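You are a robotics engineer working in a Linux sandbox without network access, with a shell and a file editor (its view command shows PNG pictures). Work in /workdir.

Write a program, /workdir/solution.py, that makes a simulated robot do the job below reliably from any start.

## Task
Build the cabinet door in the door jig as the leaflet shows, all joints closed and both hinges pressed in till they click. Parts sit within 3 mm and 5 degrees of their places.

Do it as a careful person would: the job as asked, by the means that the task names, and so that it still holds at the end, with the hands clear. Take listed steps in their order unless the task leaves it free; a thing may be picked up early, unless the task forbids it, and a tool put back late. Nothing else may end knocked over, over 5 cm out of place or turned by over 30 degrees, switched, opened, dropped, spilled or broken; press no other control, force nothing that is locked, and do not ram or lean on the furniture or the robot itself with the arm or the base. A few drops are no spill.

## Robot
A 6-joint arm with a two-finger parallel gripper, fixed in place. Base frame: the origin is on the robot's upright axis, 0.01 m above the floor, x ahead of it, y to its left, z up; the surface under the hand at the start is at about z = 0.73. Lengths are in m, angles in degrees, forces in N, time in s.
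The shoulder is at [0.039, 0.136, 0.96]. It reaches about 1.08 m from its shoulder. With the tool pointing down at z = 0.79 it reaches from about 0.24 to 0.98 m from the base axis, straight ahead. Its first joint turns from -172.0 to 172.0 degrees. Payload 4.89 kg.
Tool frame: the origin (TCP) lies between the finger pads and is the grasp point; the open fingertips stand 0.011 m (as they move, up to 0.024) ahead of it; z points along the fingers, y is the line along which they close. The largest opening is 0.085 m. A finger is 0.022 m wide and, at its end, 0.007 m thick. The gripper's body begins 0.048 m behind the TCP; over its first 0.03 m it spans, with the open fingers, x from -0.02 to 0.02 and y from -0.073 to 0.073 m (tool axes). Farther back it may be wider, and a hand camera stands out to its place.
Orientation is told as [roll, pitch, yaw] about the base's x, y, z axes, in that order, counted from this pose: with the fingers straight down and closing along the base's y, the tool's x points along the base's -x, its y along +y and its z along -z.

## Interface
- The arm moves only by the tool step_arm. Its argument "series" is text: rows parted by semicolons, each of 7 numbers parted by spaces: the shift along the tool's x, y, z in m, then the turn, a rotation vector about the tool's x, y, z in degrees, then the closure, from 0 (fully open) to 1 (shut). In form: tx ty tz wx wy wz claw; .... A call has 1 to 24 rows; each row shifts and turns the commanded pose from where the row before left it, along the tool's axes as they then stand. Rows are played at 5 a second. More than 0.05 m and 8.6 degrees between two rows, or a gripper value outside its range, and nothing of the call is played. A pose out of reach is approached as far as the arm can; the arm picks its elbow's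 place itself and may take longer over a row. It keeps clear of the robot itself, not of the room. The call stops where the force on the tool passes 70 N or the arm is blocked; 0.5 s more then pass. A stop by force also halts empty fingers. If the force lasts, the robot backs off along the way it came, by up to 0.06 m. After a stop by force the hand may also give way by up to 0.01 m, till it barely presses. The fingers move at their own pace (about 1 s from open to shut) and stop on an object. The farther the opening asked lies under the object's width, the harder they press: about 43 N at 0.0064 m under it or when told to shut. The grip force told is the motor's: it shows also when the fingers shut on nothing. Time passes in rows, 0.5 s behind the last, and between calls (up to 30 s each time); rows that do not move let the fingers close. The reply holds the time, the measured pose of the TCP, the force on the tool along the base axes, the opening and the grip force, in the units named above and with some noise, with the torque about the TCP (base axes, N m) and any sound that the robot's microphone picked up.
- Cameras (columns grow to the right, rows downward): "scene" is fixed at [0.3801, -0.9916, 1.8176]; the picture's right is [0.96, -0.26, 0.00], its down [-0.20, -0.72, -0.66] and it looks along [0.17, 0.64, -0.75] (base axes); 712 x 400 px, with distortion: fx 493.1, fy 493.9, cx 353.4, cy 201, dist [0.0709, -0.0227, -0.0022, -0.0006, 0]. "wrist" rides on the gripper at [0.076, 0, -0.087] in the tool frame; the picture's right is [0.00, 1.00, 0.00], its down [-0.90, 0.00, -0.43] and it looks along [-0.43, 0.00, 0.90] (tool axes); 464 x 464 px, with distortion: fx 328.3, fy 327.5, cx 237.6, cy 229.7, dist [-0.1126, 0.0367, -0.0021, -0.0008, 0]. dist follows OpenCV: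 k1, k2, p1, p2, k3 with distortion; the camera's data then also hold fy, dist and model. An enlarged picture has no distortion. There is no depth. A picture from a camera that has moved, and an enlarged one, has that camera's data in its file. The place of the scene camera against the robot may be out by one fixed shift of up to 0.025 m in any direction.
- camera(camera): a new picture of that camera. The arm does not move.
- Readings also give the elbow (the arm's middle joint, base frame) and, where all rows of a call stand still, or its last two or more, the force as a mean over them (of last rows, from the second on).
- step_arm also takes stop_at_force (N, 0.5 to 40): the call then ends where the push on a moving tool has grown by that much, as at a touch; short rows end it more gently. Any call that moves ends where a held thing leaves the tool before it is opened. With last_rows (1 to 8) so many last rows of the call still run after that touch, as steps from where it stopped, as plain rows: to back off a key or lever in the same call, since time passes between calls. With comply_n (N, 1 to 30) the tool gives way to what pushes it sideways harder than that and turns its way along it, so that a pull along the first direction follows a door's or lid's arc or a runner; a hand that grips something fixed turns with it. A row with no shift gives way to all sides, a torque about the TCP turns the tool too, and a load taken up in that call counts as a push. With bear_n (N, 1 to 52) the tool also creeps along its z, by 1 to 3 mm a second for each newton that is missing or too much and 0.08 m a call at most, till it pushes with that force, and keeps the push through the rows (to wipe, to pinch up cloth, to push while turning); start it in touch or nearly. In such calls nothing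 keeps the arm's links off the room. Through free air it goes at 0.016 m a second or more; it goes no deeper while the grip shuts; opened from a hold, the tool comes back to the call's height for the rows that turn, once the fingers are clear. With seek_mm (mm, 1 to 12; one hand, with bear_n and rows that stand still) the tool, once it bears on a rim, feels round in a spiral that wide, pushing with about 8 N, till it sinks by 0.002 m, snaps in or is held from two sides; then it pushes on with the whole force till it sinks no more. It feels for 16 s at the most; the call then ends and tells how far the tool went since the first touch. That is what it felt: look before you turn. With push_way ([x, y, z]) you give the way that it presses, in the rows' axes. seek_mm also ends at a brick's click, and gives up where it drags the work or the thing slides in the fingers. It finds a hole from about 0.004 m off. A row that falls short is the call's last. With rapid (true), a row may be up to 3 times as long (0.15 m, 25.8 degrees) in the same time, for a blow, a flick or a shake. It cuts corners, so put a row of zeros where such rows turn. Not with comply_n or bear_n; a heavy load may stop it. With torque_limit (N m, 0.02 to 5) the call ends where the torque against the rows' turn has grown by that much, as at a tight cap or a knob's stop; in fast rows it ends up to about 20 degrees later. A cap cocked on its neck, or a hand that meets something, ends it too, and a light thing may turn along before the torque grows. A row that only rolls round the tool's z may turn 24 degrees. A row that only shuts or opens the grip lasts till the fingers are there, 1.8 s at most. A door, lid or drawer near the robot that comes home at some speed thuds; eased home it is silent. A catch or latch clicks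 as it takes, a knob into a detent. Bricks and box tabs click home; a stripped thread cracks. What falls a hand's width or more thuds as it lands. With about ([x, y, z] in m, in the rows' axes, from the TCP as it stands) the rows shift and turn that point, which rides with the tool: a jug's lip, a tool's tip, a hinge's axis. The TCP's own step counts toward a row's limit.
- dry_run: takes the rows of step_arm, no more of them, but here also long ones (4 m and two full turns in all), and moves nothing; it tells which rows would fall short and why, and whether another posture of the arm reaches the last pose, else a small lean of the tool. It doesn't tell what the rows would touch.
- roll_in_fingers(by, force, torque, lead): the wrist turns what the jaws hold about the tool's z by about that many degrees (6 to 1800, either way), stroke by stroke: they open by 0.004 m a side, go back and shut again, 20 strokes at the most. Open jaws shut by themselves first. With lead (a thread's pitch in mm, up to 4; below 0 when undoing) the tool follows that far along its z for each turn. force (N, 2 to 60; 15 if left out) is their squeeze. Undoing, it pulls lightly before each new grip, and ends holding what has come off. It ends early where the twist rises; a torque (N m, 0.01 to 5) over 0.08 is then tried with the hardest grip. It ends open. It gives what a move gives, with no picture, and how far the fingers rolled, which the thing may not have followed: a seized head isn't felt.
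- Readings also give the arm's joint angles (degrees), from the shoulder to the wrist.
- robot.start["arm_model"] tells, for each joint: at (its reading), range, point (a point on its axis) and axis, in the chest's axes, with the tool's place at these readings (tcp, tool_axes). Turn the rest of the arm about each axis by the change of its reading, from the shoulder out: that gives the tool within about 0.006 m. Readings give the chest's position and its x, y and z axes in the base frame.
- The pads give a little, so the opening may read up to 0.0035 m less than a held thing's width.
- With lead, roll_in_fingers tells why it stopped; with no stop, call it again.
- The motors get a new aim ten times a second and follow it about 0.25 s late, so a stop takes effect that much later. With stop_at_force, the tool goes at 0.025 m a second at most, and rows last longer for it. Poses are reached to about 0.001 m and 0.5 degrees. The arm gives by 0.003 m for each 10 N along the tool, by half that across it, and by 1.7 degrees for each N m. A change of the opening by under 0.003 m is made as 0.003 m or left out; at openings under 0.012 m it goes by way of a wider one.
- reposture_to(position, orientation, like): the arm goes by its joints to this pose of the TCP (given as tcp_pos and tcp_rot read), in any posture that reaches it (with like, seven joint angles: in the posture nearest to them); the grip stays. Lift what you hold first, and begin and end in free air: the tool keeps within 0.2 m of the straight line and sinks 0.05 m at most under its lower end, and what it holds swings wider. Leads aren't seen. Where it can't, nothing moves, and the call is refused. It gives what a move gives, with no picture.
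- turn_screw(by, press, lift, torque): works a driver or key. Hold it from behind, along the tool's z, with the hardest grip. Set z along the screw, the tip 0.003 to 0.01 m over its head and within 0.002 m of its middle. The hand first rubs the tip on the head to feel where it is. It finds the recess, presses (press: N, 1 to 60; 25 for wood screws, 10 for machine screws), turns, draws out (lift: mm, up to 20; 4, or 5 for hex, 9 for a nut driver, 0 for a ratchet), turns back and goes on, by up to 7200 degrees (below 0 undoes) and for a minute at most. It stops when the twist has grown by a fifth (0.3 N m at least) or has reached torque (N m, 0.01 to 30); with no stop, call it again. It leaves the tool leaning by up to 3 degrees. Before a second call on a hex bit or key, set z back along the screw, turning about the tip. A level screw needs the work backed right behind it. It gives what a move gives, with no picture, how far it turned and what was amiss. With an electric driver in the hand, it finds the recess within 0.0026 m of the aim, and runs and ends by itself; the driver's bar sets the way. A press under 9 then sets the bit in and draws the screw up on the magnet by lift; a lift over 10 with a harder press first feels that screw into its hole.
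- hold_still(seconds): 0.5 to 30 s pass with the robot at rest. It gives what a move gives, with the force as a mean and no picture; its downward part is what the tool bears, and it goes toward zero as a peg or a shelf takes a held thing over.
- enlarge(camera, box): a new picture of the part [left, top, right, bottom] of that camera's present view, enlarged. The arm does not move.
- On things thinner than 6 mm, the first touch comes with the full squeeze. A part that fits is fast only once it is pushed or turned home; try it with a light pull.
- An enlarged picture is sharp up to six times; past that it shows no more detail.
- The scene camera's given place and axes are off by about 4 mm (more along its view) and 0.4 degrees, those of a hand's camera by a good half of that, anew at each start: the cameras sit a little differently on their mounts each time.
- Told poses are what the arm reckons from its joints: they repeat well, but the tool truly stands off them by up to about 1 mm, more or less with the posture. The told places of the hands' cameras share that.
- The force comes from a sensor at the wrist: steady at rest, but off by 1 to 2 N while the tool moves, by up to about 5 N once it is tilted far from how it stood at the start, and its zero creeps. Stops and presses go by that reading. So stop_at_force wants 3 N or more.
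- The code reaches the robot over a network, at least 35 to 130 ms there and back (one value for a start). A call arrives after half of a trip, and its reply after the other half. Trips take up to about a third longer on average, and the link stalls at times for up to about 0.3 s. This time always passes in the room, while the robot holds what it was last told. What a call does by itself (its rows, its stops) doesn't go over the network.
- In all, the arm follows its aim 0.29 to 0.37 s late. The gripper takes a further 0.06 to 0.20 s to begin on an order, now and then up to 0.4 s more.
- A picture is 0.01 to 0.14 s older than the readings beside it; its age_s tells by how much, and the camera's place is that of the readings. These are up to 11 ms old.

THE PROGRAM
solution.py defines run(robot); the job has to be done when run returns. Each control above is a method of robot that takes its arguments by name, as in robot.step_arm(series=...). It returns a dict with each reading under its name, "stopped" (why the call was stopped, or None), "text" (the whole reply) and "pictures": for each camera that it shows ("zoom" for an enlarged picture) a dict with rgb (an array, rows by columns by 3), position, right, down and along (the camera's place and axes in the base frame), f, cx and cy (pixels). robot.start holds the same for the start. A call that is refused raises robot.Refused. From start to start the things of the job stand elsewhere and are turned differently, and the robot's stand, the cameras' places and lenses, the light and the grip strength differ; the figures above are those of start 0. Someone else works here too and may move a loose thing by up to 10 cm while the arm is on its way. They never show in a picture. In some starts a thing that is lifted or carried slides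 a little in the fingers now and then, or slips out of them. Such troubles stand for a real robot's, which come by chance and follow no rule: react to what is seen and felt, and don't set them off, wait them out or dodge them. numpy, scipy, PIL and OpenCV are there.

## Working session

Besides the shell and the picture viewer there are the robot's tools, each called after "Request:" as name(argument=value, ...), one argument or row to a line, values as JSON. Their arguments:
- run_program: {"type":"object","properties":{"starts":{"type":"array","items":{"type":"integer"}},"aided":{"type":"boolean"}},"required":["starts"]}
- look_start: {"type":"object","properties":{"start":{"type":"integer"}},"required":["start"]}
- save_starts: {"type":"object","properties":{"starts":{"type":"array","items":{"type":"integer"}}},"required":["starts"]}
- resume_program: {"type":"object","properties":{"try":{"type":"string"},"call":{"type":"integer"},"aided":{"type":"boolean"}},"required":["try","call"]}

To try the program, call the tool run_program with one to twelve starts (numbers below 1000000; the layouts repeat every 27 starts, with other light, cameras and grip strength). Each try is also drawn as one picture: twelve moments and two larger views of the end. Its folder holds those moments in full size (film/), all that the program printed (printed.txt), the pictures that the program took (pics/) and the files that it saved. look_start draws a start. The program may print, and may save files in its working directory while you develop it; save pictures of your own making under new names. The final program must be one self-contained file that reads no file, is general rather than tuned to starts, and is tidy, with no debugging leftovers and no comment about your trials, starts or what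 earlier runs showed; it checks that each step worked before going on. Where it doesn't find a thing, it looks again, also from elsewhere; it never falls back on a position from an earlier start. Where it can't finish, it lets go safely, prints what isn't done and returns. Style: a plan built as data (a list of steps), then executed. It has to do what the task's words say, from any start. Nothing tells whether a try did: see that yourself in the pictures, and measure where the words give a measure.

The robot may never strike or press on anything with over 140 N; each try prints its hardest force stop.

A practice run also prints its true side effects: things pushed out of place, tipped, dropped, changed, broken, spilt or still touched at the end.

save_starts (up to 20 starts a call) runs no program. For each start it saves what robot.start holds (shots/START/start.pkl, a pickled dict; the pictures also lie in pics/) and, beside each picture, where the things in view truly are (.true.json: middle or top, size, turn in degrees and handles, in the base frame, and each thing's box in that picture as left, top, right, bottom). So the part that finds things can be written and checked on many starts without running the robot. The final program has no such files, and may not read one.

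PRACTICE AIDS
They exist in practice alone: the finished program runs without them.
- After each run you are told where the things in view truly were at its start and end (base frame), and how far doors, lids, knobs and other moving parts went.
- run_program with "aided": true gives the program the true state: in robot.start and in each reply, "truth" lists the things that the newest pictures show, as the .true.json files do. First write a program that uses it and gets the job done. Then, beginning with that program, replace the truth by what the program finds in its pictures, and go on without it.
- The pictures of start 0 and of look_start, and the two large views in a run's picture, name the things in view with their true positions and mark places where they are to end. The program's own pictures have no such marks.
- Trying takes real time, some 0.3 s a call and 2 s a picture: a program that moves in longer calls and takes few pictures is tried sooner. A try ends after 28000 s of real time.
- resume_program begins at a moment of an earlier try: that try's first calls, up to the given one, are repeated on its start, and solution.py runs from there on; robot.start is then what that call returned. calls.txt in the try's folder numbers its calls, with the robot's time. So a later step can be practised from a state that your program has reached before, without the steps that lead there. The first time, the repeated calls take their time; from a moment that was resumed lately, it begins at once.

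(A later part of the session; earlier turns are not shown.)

```bash
cd /workdir && cat src/a_math.py src/b_shapes.py src/c_parts.py
```

```text
"""Builds the cabinet door of the leaflet upright in the door jig.

Things are found by fitting their edges to pictures of the hand camera. The door's frame has its
origin on the jig's floor, X along the jig (to the right as seen from the hinge side), Y away from
the hinge side and Z up; each part's own frame lies as it does in the finished door.
"""
import functools
import itertools
from collections import namedtuple

import cv2
import numpy as np
from scipy.spatial import ConvexHull
from scipy.spatial.transform import Rotation

MM = 0.001
X, Y, Z = np.eye(3)


class Setback(Exception):
    """A step did not work out, but it may be tried again."""


class GiveUp(Exception):
    """The job cannot be finished."""


# ---------------------------------------------------------------- poses

def pose(rotation=None, place=(0, 0, 0)):
    T = np.eye(4)
    if rotation is not None:
        T[:3, :3] = rotation
    T[:3, 3] = place
    return T


def shift(x=0.0, y=0.0, z=0.0):
    return pose(place=(x, y, z))


def turn(axis, degrees):
    return pose(cv2.Rodrigues(np.radians(degrees) * np.asarray(axis, float))[0])


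def twist(six):
    """The pose for a shift and a rotation vector (radians)."""
    return pose(cv2.Rodrigues(np.array(six[3:], float))[0], six[:3])


def untwist(T):
    return np.r_[T[:3, 3], Rotation.from_matrix(T[:3, :3]).as_rotvec()]


def inv(T):
    return pose(T[:3, :3].T, -T[:3, :3].T @ T[:3, 3])


def apply(T, points):
    return np.asarray(points) @ T[:3, :3].T + T[:3, 3]


def moved(T, vector):
    """T shifted by a vector of the outer frame."""
    return pose(T[:3, :3], T[:3, 3] + vector)


def apart(A, B):
    """Distance (m) and angle (degrees) between two poses."""
    cosine = (np.trace(A[:3, :3].T @ B[:3, :3]) - 1) / 2
    return np.linalg.norm(A[:3, 3] - B[:3, 3]), np.degrees(np.arccos(np.clip(cosine, -1, 1)))


def between(A, B, share):
    return A @ twist(share * untwist(inv(A) @ B))


def line(A, B, step, step_degrees=7.0):
    """Poses from A (left out) to B, at most a step apart."""
    distance, angle = apart(A, B)
    count = max(1, int(np.ceil(max(distance / step, angle / step_degrees) - 1e-6)))
    return [between(A, B, (i + 1) / count) for i in range(count)]


def unit(vector):
    return vector / np.linalg.norm(vector, axis=-1, keepdims=True)


def evenly(items, count):
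    return items[np.linspace(0, len(items) - 1, count).astype(int)]


def heading(vector):
    return np.degrees(np.arctan2(vector[1], vector[0]))


def tool_down(yaw=0.0, pitch=0.0):
    """The tool pointing down, pitched toward its camera's side and then yawed."""
    return turn(Z, yaw) @ turn(Y, pitch + 180)


# ---------------------------------------------------------------- shapes

class Solid:
    """A convex piece, given by its corners in mm."""

    def __init__(self, corners):
        self.corners = np.asarray(corners, float) * MM
        self.hull = ConvexHull(self.corners)
        self.planes = np.unique(self.hull.equations.round(7), axis=0)
        low, high = self.corners.min(0), self.corners.max(0)
        self.middle, self.half = (low + high) / 2, (high - low) / 2

    def edges(self):
        """(end, end, normal, normal) of each edge."""
        hull = self.hull
        for i, neighbours in enumerate(hull.neighbors):
            for k, j in enumerate(neighbours):
                n1, n2 = hull.equations[i, :3], hull.equations[j, :3]
                if i < j and n1 @ n2 < 0.9999:
                    a, b = self.corners[np.delete(hull.simplices[i], k)]
                    yield a, b, n1, n2

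    def holds(self, points):
        return (points @ self.planes[:, :3].T + self.planes[:, 3]).max(1) < 1e-6


def block(x, y, z):
    """A box over three ranges in mm; a single number is a width about zero."""
    spans = [(-s / 2, s / 2) if np.isscalar(s) else s for s in (x, y, z)]
    return Solid(list(itertools.product(*spans)))


def layers(*rectangles):
    """A solid through rectangles, each (x range, y range, z) as for block."""
    corners = []
    for x, y, z in rectangles:
        spans = [(-s / 2, s / 2) if np.isscalar(s) else s for s in (x, y)]
        corners += itertools.product(*spans, [z])
    return Solid(corners)


def ring(x, y, z, diameter, sides=24):
    """Points of a circle about an axis along Y."""
    angles = np.arange(sides) * 2 * np.pi / sides
    return [(x + diameter / 2 * np.cos(a), y, z + diameter / 2 * np.sin(a)) for a in angles]


class Shape:
    """A rigid thing made of solids, with outlines (polygon, normal) drawn on its faces.

    It keeps points along all edges, each with the edge's direction and the normals of its two faces,
    and points spread over its skin. Twins are the half turns that leave it looking the same.
    """

    def __init__(self, name, colour, solids, outlines=(), twins=(), spacing=4.0):
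        self.name, self.colour, self.solids = name, colour, solids
        self.twins = [np.eye(4)] + [turn(axis, 180) for axis in twins]
        self.corners = np.vstack([s.corners for s in solids])
        self.middle = (self.corners.min(0) + self.corners.max(0)) / 2
        self.radius = np.linalg.norm(self.corners - self.middle, axis=1).max()
        self.planes = np.vstack([s.planes for s in solids])
        self.first_planes = np.cumsum([0] + [len(s.planes) for s in solids[:-1]])
        edges, skin = [], []
        for solid in solids:
            others = [s for s in solids if s is not solid]
            edges.append(self._edge_points(solid, others, spacing))
            skin.append(self._skin_points(solid, others, 2 * spacing))
        for polygon, normal in outlines:
            ends = np.asarray(polygon, float) * MM
            edges += [self._along(a, b, np.r_[normal, normal, np.zeros(6)], spacing)
                      for a, b in zip(ends, np.roll(ends, 1, 0))]
        self.points, self.tangents, *rest = np.hsplit(np.vstack(edges), 6)
        self.normals, self.across = np.array(rest[:2]), np.array(rest[2:])
        bend = (self.normals[0] * self.normals[1]).sum(1)
        self.sharp = (bend > 0.99999) | (bend < 0.8)
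        self.lengthwise = np.abs(self.tangents[:, np.ptp(self.corners, axis=0).argmax()]) > 0.9
        self.skin, self.skin_normals = np.hsplit(np.vstack(skin), 2)

    def hides(self, eye, points):
        """Which points lie behind the shape, as seen from the eye."""
        at_eye = self.planes[:, :3] @ eye + self.planes[:, 3] + 0.15 * MM
        rate = (points - eye) @ self.planes[:, :3].T + 1e-12
        crossing = -at_eye / rate
        enter = np.maximum.reduceat(np.where(rate < 0, crossing, 0), self.first_planes, axis=1)
        leave = np.minimum.reduceat(np.where(rate > 0, crossing, 1), self.first_planes, axis=1)
        return (np.maximum(enter, 0) < np.minimum(leave, 1)).any(1)

    @staticmethod
    def _along(a, b, extra, spacing):
        length = np.linalg.norm(b - a) / MM
        count = max(1, round(length / spacing), min(4, int(length - 3)))
        points = a + np.outer((np.arange(count) + 0.5) / count, b - a)
        return np.c_[points, np.tile(np.r_[unit(b - a), extra], (count, 1))]

    def _edge_points(self, solid, others, spacing):
        """The solid's edge points, less seams against others, each with the ways across its two faces."""
        rows = np.vstack([self._along(a, b, np.r_[n1, n2], spacing) for a, b, n1, n2 in solid.edges()])
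        points, _, n1, n2 = np.hsplit(rows, 4)
        keep = np.ones(len(rows), bool)
        for own, other in ((n1, n2), (n2, n1)):
            inward = unit((own * other).sum(1, keepdims=True) * own - other)
            for neighbour in others:
                keep &= ~neighbour.holds(points - 0.2 * MM * inward - 0.02 * MM * own)
                keep &= ~neighbour.holds(points + 0.2 * MM * inward + 0.02 * MM * own)
            room = -(points @ solid.planes[:, :3].T + solid.planes[:, 3])
            rate = inward @ solid.planes[:, :3].T
            width = np.where(rate > 1e-4, room / np.maximum(rate, 1e-4), 1).min(1, keepdims=True)
            rows = np.c_[rows, inward * width]
        return rows[keep]

    @staticmethod
    def _skin_points(solid, others, spacing):
        triangles = solid.corners[solid.hull.simplices]
        areas = np.linalg.norm(np.cross(triangles[:, 1] - triangles[:, 0], triangles[:, 2] - triangles[:, 0]), axis=1) / 2
        dice = np.random.default_rng(0)
        chosen = dice.choice(len(areas), int(areas.sum() / (spacing * MM) ** 2) + 1, p=areas / areas.sum())
        points = (dice.dirichlet([1.5] * 3, len(chosen))[..., None] * triangles[chosen]).sum(1)
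        normals = solid.hull.equations[chosen, :3]
        keep = np.ones(len(points), bool)
        for neighbour in others:
            keep &= ~neighbour.holds(points + 0.1 * MM * normals)
        return np.c_[points, normals][keep]


# ---------------------------------------------------------------- the kit (mm)

PALE, YELLOW, GREEN, GREY = range(4)


def rectangle(x, y, z):
    return [(x[0], y[0], z), (x[1], y[0], z), (x[1], y[1], z), (x[0], y[1], z)]


def jig_shape():
    solids = [block(440, 90, (-12, 0))]
    for end in (1, -1):
        foot, top = end * np.array([195.8, 213.8]), end * np.array([198.8, 210.8])
        solids.append(layers((foot, 55.8, 0), (foot, 55.8, 25), (top, 55.8, 28)))
        for side in (1, -1):
            run, foot, top = (end * 85, end * 195), side * np.array([9.9, 27.9]), side * np.array([12.9, 24.9])
            solids.append(layers((run, foot, 0), (run, foot, 25), (run, top, 28)))
    return Shape("door jig", YELLOW, solids, [(LABEL, Z)], spacing=6)


def stile_shape(name, groove_side, cups=()):
    """Two walls and, between them, the back, the groove's floor from mortise to mortise and the ends."""
    core = [(390, (-25, 1))] + [(np.multiply(x, end), z) for end in (1, -1)
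                                for x, z in (((11.5, 153.5), (1, 16)), ((186.5, 195), (1, 25)))]
    solids = [block(390, (3.55, 9.5), 50), block(390, (-9.5, -3.55), 50)]
    solids += [block(x, 7.1, np.multiply(z, groove_side)) for x, z in core]
    outlines = []
    for x in cups:
        outlines += [(ring(x, -9.5, 2.5, 35.4), -Y)] + [(ring(x + d, -9.5, -3.5, 8.8, 10), -Y) for d in (-24, 24)]
    return Shape(name, PALE, solids, outlines, [] if cups else [Z])


def rail_shape(name, width, grooves):
    tenon = width - 18
    core = (-width / 2 if grooves == 1 else -tenon / 2, tenon / 2)
    solids = [block(width, (3.55, 9.5), 144), block(width, (-9.5, -3.55), 144), block(core, 19, 144),
              layers((tenon - 3, 3.6, -94), (tenon, 6.35, -91.5), (tenon, 6.35, 91.5), (tenon - 3, 3.6, 94))]
    return Shape(name, PALE, solids, twins=[X] if grooves == 1 else [X, Y, Z], spacing=3.5)


def hinge_shape():
    rim = ((12.9, 18.7), (29.6, 3), (30.9, 0.5), (30.9, -11), (29.9, -13), (27.9, -14))
    flange = [(side * x, y, z) for side in (1, -1) for y in (-1.7, 0) for x, z in rim]
    arm = [(side * x, y, z) for side in (1, -1) for y in (-62.6, -11.7)
           for x, z in ((7.5, 1.5), (8.75, 2.7), (8.75, 14.2), (7.5, 15.4))]
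    cup = ring(0, 0, 0, 34.6) + ring(0, 8.8, 0, 34.6) + ring(0, 11.3, 0, 30.6)
    dowels = [ring(x, 0, -6, 7.6, 10) + ring(x, 8, -6, 7.6, 10) + ring(x, 10, -6, 5.2, 10) for x in (-24, 24)]
    solids = [Solid(corners) for corners in (arm, flange, cup, *dowels)] + [block(12.5, (-12.5, -1.7), (0.2, 11.2))]
    return Shape("cup hinge", GREY, solids, spacing=2.5)


CUPS = (-105, 105)
LABEL = rectangle((-65, 65), (-42, -26), 0)
JIG = jig_shape()
PLAIN_STILE = stile_shape("plain stile", 1)
HINGE_STILE = stile_shape("hinge stile", -1, cups=CUPS)
END_RAIL = rail_shape("end rail", 50, grooves=1)
CENTER_RAIL = rail_shape("center rail", 40, grooves=2)
SLAT = Shape("slat", GREEN, [layers((139, 3, -19.75), (139, 6, -18.25), (139, 6, 18.25), (139, 3, 19.75))],
             twins=[X, Y, Z], spacing=3.5)
HINGE = hinge_shape()
RAIL_BLOCK = Shape("rail block", YELLOW, [block(90, 220, 32)], twins=[Z], spacing=6)
SLAT_BLOCK = Shape("slat block", YELLOW, [block(90, 300, 22)], twins=[Z], spacing=6)
RACK_SLOTS = [shift(0, (36 * i - 126) * MM, 18.75 * MM) for i in range(8)]
SLAT_ROW = Shape("row of slats", GREEN, [Solid(apply(slot, SLAT.corners) / MM) for slot in RACK_SLOTS],
                 twins=[Z], spacing=6)
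LEAFLET = Shape("leaflet", GREY, [block(420, 326, 3)], spacing=12)


def laid(shape, rotation, lift=0.0):
    """The pose with this rotation in which the shape's lowest point is at the height lift."""
    return shift(z=lift - apply(rotation, shape.corners)[:, 2].min()) @ rotation


def on_face(normal):
    """A rotation that turns this outward normal down."""
    return pose(Rotation.align_vectors([-Z], [normal])[0].as_matrix())


@functools.lru_cache(maxsize=None)
def resting_poses(shape):
    """The ways in which the shape can lie on a level top."""
    if shape is LEAFLET:
        return [laid(shape, turn(X, 54))]
    if shape is SLAT_ROW:
        return resting_poses(SLAT_BLOCK)
    if shape is HINGE:
        planes = ConvexHull(shape.corners).equations[:, :3]
        rough = [(0, -0.28, -0.96), Y, (0, -0.05, 1), (0.68, -0.1, 0.72), (-0.68, -0.1, 0.72)]
        faces = [planes[(planes @ normal).argmax()] for normal in rough]
    else:
        faces = {END_RAIL: [Y, X, -X], CENTER_RAIL: [Y, X], SLAT: [-Z, Y], PLAIN_STILE: [-Z, Y, Z],
                 HINGE_STILE: [Y, -Y, -Z, Z]}.get(shape, [-Z])
    return [laid(shape, on_face(normal)) for normal in faces]


@functools.lru_cache(maxsize=None)
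def lying_poses(shape):
    """The resting poses, and for small parts also those leaning or lying on other things."""
    poses = list(resting_poses(shape))
    if shape in (END_RAIL, CENTER_RAIL, SLAT):
        flat = on_face(Y)
        long, across = (X, Z) if shape is SLAT else (Z, X)
        poses += [laid(shape, flat, lift * MM) for lift in (12, 19, 30)]
        poses += [laid(shape, flat @ turn(across, angle)) for angle in (5, 10, 16, 23)]
        poses += [laid(shape, flat @ turn(across, angle), 12 * MM) for angle in (7, 15)]
        poses += [laid(shape, flat @ turn(long, angle)) for angle in (18, 36, 60)]
    if shape in (END_RAIL, CENTER_RAIL, SLAT, HINGE):
        poses += [shift(z=11 * MM) @ T for T in resting_poses(shape)]
    return poses


KIT = {JIG: 1, PLAIN_STILE: 1, HINGE_STILE: 1, END_RAIL: 2, CENTER_RAIL: 1, HINGE: 2,
       SLAT_BLOCK: 1, RAIL_BLOCK: 1, LEAFLET: 1}
```

```bash
cd /workdir && cat src/d_arm.py src/e_eye.py
```

```text
# ---------------------------------------------------------------- the arm

OPEN = 0.0851
CAMERA = shift(0.0754, 0.0003, -0.0862) @ turn(Y, -25.5) @ turn(Z, 90)


def finger_reach(gap):
    """How far the fingertips stand ahead of the TCP at this opening."""
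    return min(0.0243, np.sqrt(0.0571 ** 2 - (gap / 2 - 0.005) ** 2) - 0.032)


@functools.lru_cache(maxsize=None)
def hand_solids(gap_mm):
    """The hand in the tool frame: two pads, then the rest of the fingers, the body and the camera."""
    half, tip = gap_mm / 2, finger_reach(gap_mm * MM) / MM
    finger = [(22, (half, half + 7.5), (tip - 37.5, tip)),
              (15, (half + 7, half + 13.5), (tip - 41, tip - 6)),
              (28, (half + 1, half + 18), (tip - 58, tip - 38)),
              (28, (half + 15, half + 32), (tip - 62, tip - 44)),
              (39, (half * 0.5, half * 0.55 + 51), (tip - 80, tip - 56))]
    solids = [block(x, np.sort(np.multiply(y, side)), z) for x, y, z in finger for side in (1, -1)]
    return solids + [block(39, 130 + gap_mm * 0.2, (-95, -48)), block(75, 75, (-196, -99)),
                     block((-53, -30), 36, (-123, -83)), block((38, 72), 10, (-127, -102)),
                     block((66, 98), 25, (-115, -82))]


class Kinematics:
    """Joint angles (degrees) against tool poses, elbow up and wrist not flipped."""

    def __init__(self, start):
        model = start["arm_model"]
        point, axis = np.array(model["point"]), np.array(model["axis"])
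        sideways = axis[1]

        def length(a, b):
            return np.linalg.norm(np.cross(point[b] - point[a], sideways))

        self.shoulder = point[0] + start["chest position"]
        self.upper, self.fore = length(1, 3), length(3, 4)
        self.wrist = (point[5] - point[6]) @ axis[5]
        self.offset = (point[6] - point[0]) @ sideways
        self.hand = (model["tcp"] - point[5]) @ axis[6]
        self.low, self.high = np.delete(np.array(model["range"]), 2, 0).T + [[4], [-4]]
        self.low[2], self.high[2] = 14, 150
        self.low[3], self.high[3] = 15, 250
        self.low[4], self.high[4] = 22, 158

    def angles(self, T, slack=0):
        """The joint angles for a tool pose, or None where it is out of easy reach."""
        w = T[:3, 3] - self.hand * T[:3, 2] - self.shoulder
        span = np.hypot(w[0], w[1])
        if span < 0.22:
            return None
        base = heading(w) - np.degrees(np.arcsin(self.offset / span))
        M = turn(Z, -base)[:3, :3] @ T[:3, :3] * [-1, 1, -1]
        lean, swing, roll = np.arctan2(M[0, 2], M[2, 2]), -np.arcsin(np.clip(M[1, 2], -1, 1)), np.arctan2(M[1, 0], M[1, 1])
        out = np.sqrt(span ** 2 - self.offset ** 2) - self.wrist * np.cos(lean)
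        up = w[2] + self.wrist * np.sin(lean)
        cosine = (out ** 2 + up ** 2 - self.upper ** 2 - self.fore ** 2) / (2 * self.upper * self.fore)
        if abs(cosine) > 1:
            return None
        elbow = np.arccos(cosine)
        lift = np.arctan2(out, up) - np.arctan2(self.fore * np.sin(elbow), self.upper + self.fore * cosine)
        q = np.r_[base, np.degrees([lift, elbow, lift + elbow - lean, np.pi / 2 - swing, -roll])]
        return q if np.all(q >= self.low - slack) and np.all(q <= self.high + slack) else None

    def frames(self, q):
        """The frames of the shoulder, the elbow, the first and the last wrist joint, and the tool."""
        shoulder = moved(turn(Z, q[0]) @ turn(Y, q[1]), self.shoulder)
        elbow = shoulder @ shift(z=self.upper) @ turn(Y, q[2])
        first = elbow @ shift(z=self.fore) @ turn(Y, -q[3])
        last = first @ shift(self.wrist, self.offset) @ turn(X, 90 - q[4])
        return shoulder, elbow, first, last, last @ shift(z=-self.hand) @ tool_down(-q[5])

    def tool(self, q):
        return self.frames(q)[-1]

    def balls(self, q):
        """Middles and radii of balls that cover the arm's links."""
        _, elbow, first, last, _ = self.frames(q)
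        middles = [apply(elbow, [(0, y, 0) for y in (0, 0.07, 0.14)]),
                   apply(elbow, [(0, 0.007, z) for z in np.linspace(0.06, self.fore, 8)]),
                   apply(first, [(0, -0.015, 0), (0, 0.07, 0), (-0.015, self.offset, 0), (0.05, self.offset, 0)]),
                   apply(last, [(0, 0, 0.015), (0, 0, -0.04)])]
        return np.vstack(middles), np.r_[[0.07] * 3, [0.052] * 14]


class Arm:
    """Plays tool poses as rows and keeps track of the commanded pose."""

    def __init__(self, robot):
        self.robot = robot
        self.kinematics = Kinematics(robot.start)
        self.reading = robot.start
        self.aim = self.at
        self.opening = self.gap
        self.heard = ""

    @property
    def at(self):
        rotation = Rotation.from_euler("xyz", self.reading["tcp_rot"], degrees=True).as_matrix()
        return pose(rotation * [-1, 1, -1], self.reading["tcp_pos"])

    @property
    def gap(self):
        return self.reading["finger_gap"]

    @property
    def force(self):
        return np.array(self.reading["ft_force"])

    @property
    def angles(self):
        return np.delete(self.reading["joint angles"], 2)

    def play(self, poses, rest=0, **options):
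        """Go through the poses, one a row, then rest for some rows. True if nothing stopped the arm."""
        poses = list(poses) + [poses[-1]] * rest
        closure = np.clip(1 - self.opening / OPEN, 0, 1)
        for first in range(0, len(poses), 24):
            rows, way = [], [self.aim]
            for T in poses[first:first + 24]:
                step = untwist(inv(way[-1]) @ T)
                move, spin = step[:3].round(4), np.degrees(step[3:]).round(1)
                rows.append(" ".join(f"{v:.4f}" for v in (*move, *spin, closure)))
                way.append(way[-1] @ twist(np.r_[move, np.radians(spin)]))
            self.reading = self.robot.step_arm(series="; ".join(rows), **options)
            self.heard += self.reading["text"]
            self.aim = way[-1]
            halted = bool(self.reading["stopped"]) or "out of reach" in self.reading["text"]
            if halted:
                self.aim = self._nearest(way)
            distance, angle = apart(self.aim, self.at)
            give = np.linalg.norm(self.force) / 10
            if distance > (2.5 + 4 * give) * MM or angle > 1.2 + give:
                self.aim = self.at
            if halted:
                return False
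        return True

    def _nearest(self, way):
        here = self.at
        fine = [way[0]] + [T for a, b in zip(way, way[1:]) for T in line(a, b, 0.3 * MM, 0.2)]
        return min(fine, key=lambda T: np.dot(apart(T, here), (1, MM)))

    def go(self, T, step=0.04, rest=0, **options):
        return self.play(line(self.aim, T, step), rest, **options)

    def wait(self, rows=2):
        self.play([self.aim] * rows)

    def set_opening(self, gap):
        self.opening = gap
        self.wait(2)

    def settle(self, T, points, weights=(1, 1, 0.4), tolerance=0.3 * MM):
        """Bring these points of the tool frame exactly where pose T puts them.

        The arm drops very small changes of its aim, so each try comes in from a step aside on all axes.
        """
        correction = np.zeros(6)
        for attempt in range(7):
            aim = T @ twist(correction)
            aside = moved(pose(turn(np.ones(3), 1.2)[:3, :3] @ aim[:3, :3], aim[:3, 3]), np.array([-2.5, 2.5, 3]) * MM)
            self.play(line(self.aim, aside, 0.02) + [aside, aim], rest=3)
            miss = np.linalg.norm((apply(self.at, points) - apply(T, points)) * weights, axis=1).max()
            if miss < tolerance * (1 + attempt / 5):
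                return
            correction += 0.5 * untwist(inv(self.at) @ T)


# ---------------------------------------------------------------- seeing

class Thing:
    """A shape at a pose: in the base frame, or in the tool frame while it is held."""

    def __init__(self, shape, place):
        self.shape, self.pose = shape, place
        self.held = False
        self.seat = None

    @property
    def middle(self):
        return apply(self.pose, self.shape.middle)

    def place(self, tool):
        """Its pose in the base frame while the tool has this pose."""
        return tool @ self.pose if self.held else self.pose


def sample(image, pixels):
    """The image at these (column, row) places; they come as a table of two dimensions."""
    return cv2.remap(image, pixels.astype(np.float32), None, cv2.INTER_LINEAR, borderMode=cv2.BORDER_REPLICATE)


def ramp(values, start, end):
    return np.clip((values - start) / (end - start), 0, 1)


def spread(millimetres, degrees):
    """Six standard deviations of a pose; each argument is one number or one for each axis."""
    return np.r_[np.broadcast_to(millimetres, 3) * MM, np.radians(np.broadcast_to(degrees, 3))]


class View:
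    """An undistorted picture of the hand camera. Views of one stand were taken without moving."""

    def __init__(self, picture, gap, stand):
        self.rgb, self.f, self.stand = picture["rgb"], picture["f"], stand
        self.centre = np.array([picture["cx"], picture["cy"]]) - 0.5
        axes = np.c_[picture["right"], picture["down"], picture["along"]]
        self.told = pose(Rotation.from_matrix(axes).as_matrix(), picture["position"])
        self.tool = self.told @ inv(CAMERA)
        covered = np.zeros(self.rgb.shape[:2], np.uint8)
        for solid in hand_solids(round(gap / MM))[:11]:
            corners = apply(inv(CAMERA), solid.corners)
            corners[:, 2] = np.maximum(corners[:, 2], 0.01)
            cv2.fillConvexPoly(covered, cv2.convexHull(self.project(corners).astype(np.int32)), 1)
        near = cv2.distanceTransform(1 - covered, cv2.DIST_L2, 3) < self.f * 0.07
        dark = cv2.blur(self.rgb.max(2), (3, 3)) < 62
        covered = cv2.distanceTransform((~(near & dark) & (covered == 0)).astype(np.uint8), cv2.DIST_L2, 3)
        self.clear = np.pad(covered[3:-3, 3:-3] > 3 + self.f * 0.008, 3)

    def develop(self, bench):
        """Work out tones for edges and the share of each colour, against the bench's colour."""
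        rgb = self.rgb.astype(np.float32)
        red, green, blue = cv2.split(np.log((cv2.GaussianBlur(rgb, (0, 0), 0.9) + 8) / np.float32(bench + 8)))
        light = cv2.GaussianBlur(rgb.mean(2), (0, 0), 0.6) / np.float32(bench.mean())
        cool, leafy = blue - red, green - (red + blue) / 2
        lit = ramp(light, 0.1, 0.7)
        self.tones = cv2.merge([light, 1.5 * cool * lit, 3 * leafy * lit])
        plain = ramp(leafy, 0.04, 0.015)
        self.colours = cv2.merge([ramp(cool, 0.07, 0.13) * ramp(cool, 0.31, 0.25) * plain * lit,
                                  ramp(cool, 0.13, 0.08) * ramp(light, 0.98, 1.18) * plain,
                                  ramp(leafy, 0.03, 0.065) * ramp(light, 0.1, 0.3),
                                  ramp(cool, 0.18, 0.26) * plain * lit])

    def project(self, points):
        return self.f * points[..., :2] / np.maximum(points[..., 2:], 1e-3) + self.centre

    def shows(self, pixels):
        columns, rows = np.clip(pixels.round(), 0, len(self.clear) - 1).astype(int).T
        return self.clear[rows, columns]


class Eye:
    """Fits things to views. It also learns how the camera truly sits on its mount."""

    def __init__(self):
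        self.mount = np.eye(4)

    def camera(self, view):
        return view.told @ self.mount

    def relative(self, view, thing):
        """The thing's pose in the camera's frame."""
        return inv(self.camera(view)) @ thing.place(view.tool)

    def unhidden(self, view, thing, points, scene):
        """Which of the thing's points are in the picture and behind nothing of the scene."""
        camera = self.camera(view)
        eye, points = camera[:3, 3], apply(thing.place(view.tool), points)
        local = apply(inv(camera), points)
        seen = view.shows(view.project(local)) & (local[:, 2] > 0.03)
        rays = unit(points - eye)
        for other in scene:
            T = other.place(view.tool)
            toward = apply(T, other.shape.middle) - eye
            near = seen & ((rays @ toward) ** 2 > toward @ toward - other.shape.radius ** 2)
            if near.any():
                back = inv(T)
                seen[near] = ~other.shape.hides(apply(back, eye), apply(back, points[near]))
        return seen

    def visible_edges(self, view, thing, scene):
        """Indices of the edge points that the view shows, and which of them lie close beside another edge."""
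        shape, T = thing.shape, self.relative(view, thing)
        rays = inv(T)[:3, 3] - shape.points
        facing = (shape.normals * rays).sum(2) > 0
        outline = facing[0] != facing[1]
        sideways = unit(np.cross(rays, shape.tangents))
        widths = np.abs((shape.across * sideways).sum(2)) * view.f / np.linalg.norm(rays, axis=1)
        crowded = (facing & (widths > 0.7) & (widths < 2.5)).any(0)
        level = np.abs((unit(rays) * shape.tangents).sum(1)) < 0.95
        chosen = np.flatnonzero((outline | (facing[0] & shape.sharp)) & level)
        chosen = chosen[self.unhidden(view, thing, shape.points[chosen], {thing, *scene})]
        return chosen, crowded[chosen]

    @staticmethod
    def match(view, shape, T, chosen, reach):
        """Search across the edges, reach metres to each side, for the picture's own edges.

        Returns the points in the camera's frame, the search directions, the offsets found and the
        reach in pixels, and the contrast found.
        """
        local = apply(T, shape.points[chosen])
        pixels = view.project(local)
        along = unit(view.project(local + 1e-4 * shape.tangents[chosen] @ T[:3, :3].T) - pixels)
        normal = along[:, ::-1] * [1, -1]
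        window = np.clip(reach * view.f / np.median(local[:, 2]), 1.5, 45)
        steps = np.arange(-int(window) - 3, int(window) + 4)
        lines = pixels[:, None] + steps[:, None] * normal[:, None]
        profile = sum(sample(view.tones, lines + side * along[:, None]) for side in (-1.3, 0, 1.3)) / 3
        slope = np.linalg.norm(profile[:, 2:] - profile[:, :-2], axis=2)
        before, here, after = slope[:, :-2], slope[:, 1:-1], slope[:, 2:]
        offsets = steps[2:-2] + np.clip((after - before) / np.maximum(2 * (2 * here - before - after), 1e-6), -0.5, 0.5)
        contrast = here / (profile[:, 2:-2, 0] + 0.25)
        merit = np.sqrt(np.minimum(contrast, 0.3)) * np.exp(-0.7 * (offsets / window) ** 2)
        halo = here < 0.35 * cv2.dilate(slope, np.ones((1, 7), np.uint8))[:, 1:-1]
        merit *= (here >= before) & (here > after) & ~halo & (np.abs(offsets) <= window)
        best = np.arange(len(merit)), merit.argmax(1)
        return local, normal, offsets[best], window, contrast[best] * (merit[best] > 0)

    def fit(self, things, views, scene, reaches, leeway=None, learn_mount=False):
        """Move the things till their edges lie on those in the views, searching by reaches (mm) in turn.

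        Each stand of the arm may be off a little, and each thing by its leeway (see spread).
        """
        leeway = leeway or {}
        stands = sorted({view.stand for view in views})
        deviations = np.r_[np.ravel([leeway.get(thing, spread(10, 6)) for thing in things]),
                           np.tile(spread(0.25, 0.04), len(stands)),
                           spread((2.5, 2.5, 6), 0.3) if learn_mount else spread(1e-4, 1e-5)]
        gone = np.zeros((len(deviations) // 6, 6))
        for round_, reach in enumerate(reaches):
            if round_ % 3 == 0:
                pairs = [(i, view, *self.visible_edges(view, thing, [*scene, *things]))
                         for i, thing in enumerate(things) for view in views]
            matrix, pull = np.diag(deviations ** -2), -gone.ravel() / deviations ** 2
            for i, view, chosen, crowded in pairs:
                if len(chosen) < 4:
                    continue
                thing, k = things[i], len(things) + stands.index(view.stand)
                T = self.relative(view, thing) if thing.held else twist(-gone[k]) @ self.relative(view, thing)
                local, normal, offsets, window, contrast = self.match(view, thing.shape, T, chosen, reach * MM)
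                scale = view.f / local[:, 2]
                rate = np.c_[normal, -(normal * local[:, :2]).sum(1) / local[:, 2]] * scale[:, None]
                own = rate @ T[:3, :3]
                by_camera = -np.c_[rate, np.cross(local, rate)]
                jacobian = np.c_[own, np.cross(thing.shape.points[chosen], own), by_camera * (not thing.held), by_camera]
                weights = ramp(contrast, 0.015, 0.08) / (1 + (offsets / (0.4 * window)) ** 2) ** 1.5
                variance = 0.3 ** 2 + crowded + (0.15 * MM * scale) ** 2 + (0.1 * window) ** 2
                weights *= min(1, 60 / max(weights.sum(), 1)) / variance
                columns = (6 * np.array([i, k, len(gone) - 1])[:, None] + np.arange(6)).ravel()
                matrix[np.ix_(columns, columns)] += jacobian.T @ (jacobian * weights[:, None])
                pull[columns] += jacobian.T @ (weights * offsets)
            change = np.linalg.solve(matrix, pull).reshape(-1, 6)
            gone += change
            for thing, step in zip(things, change):
                thing.pose = thing.pose @ twist(step)
            if learn_mount:
                self.mount = self.mount @ twist(change[-1])

    def support(self, thing, views, scene):
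        """For each of the thing's edge points, in how many views it lies on an edge, and how many show it."""
        hits, shown = np.zeros((2, len(thing.shape.points)))
        for view in views:
            chosen, _ = self.visible_edges(view, thing, scene)
            if len(chosen):
                *_, offsets, window, contrast = self.match(view, thing.shape, self.relative(view, thing), chosen, 0.9 * MM)
                hits[chosen] += ramp(contrast, 0.02, 0.07) * ramp(np.abs(offsets) / window, 1, 0.5)
                shown[chosen] += 1
        return hits, shown

    def likeness(self, thing, views, scene):
        """From 0 to 1: how well lengthwise edges, other edges and colour in the views bear the thing out."""
        shape, shares = thing.shape, [np.zeros(2)]
        hits, shown = self.support(thing, views, scene)
        edges = [(hits[kind].sum() + 2) / (shown[kind].sum() + 5) for kind in (shape.lengthwise, ~shape.lengthwise)]
        for view in views:
            T = self.relative(view, thing)
            points = shape.skin[(unit(inv(T)[:3, 3] - shape.skin) * shape.skin_normals).sum(1) > 0.45]
            points = points[self.unhidden(view, thing, points, {thing, *scene})]
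            if len(points):
                shares.append(sample(view.colours, view.project(apply(T, points))[None])[0, :, shape.colour])
        enough = 0.3 if shape.colour == GREY else 0.6
        return np.sqrt(np.prod(edges)) * ramp(np.concatenate(shares).mean(), 0.05, enough)
```

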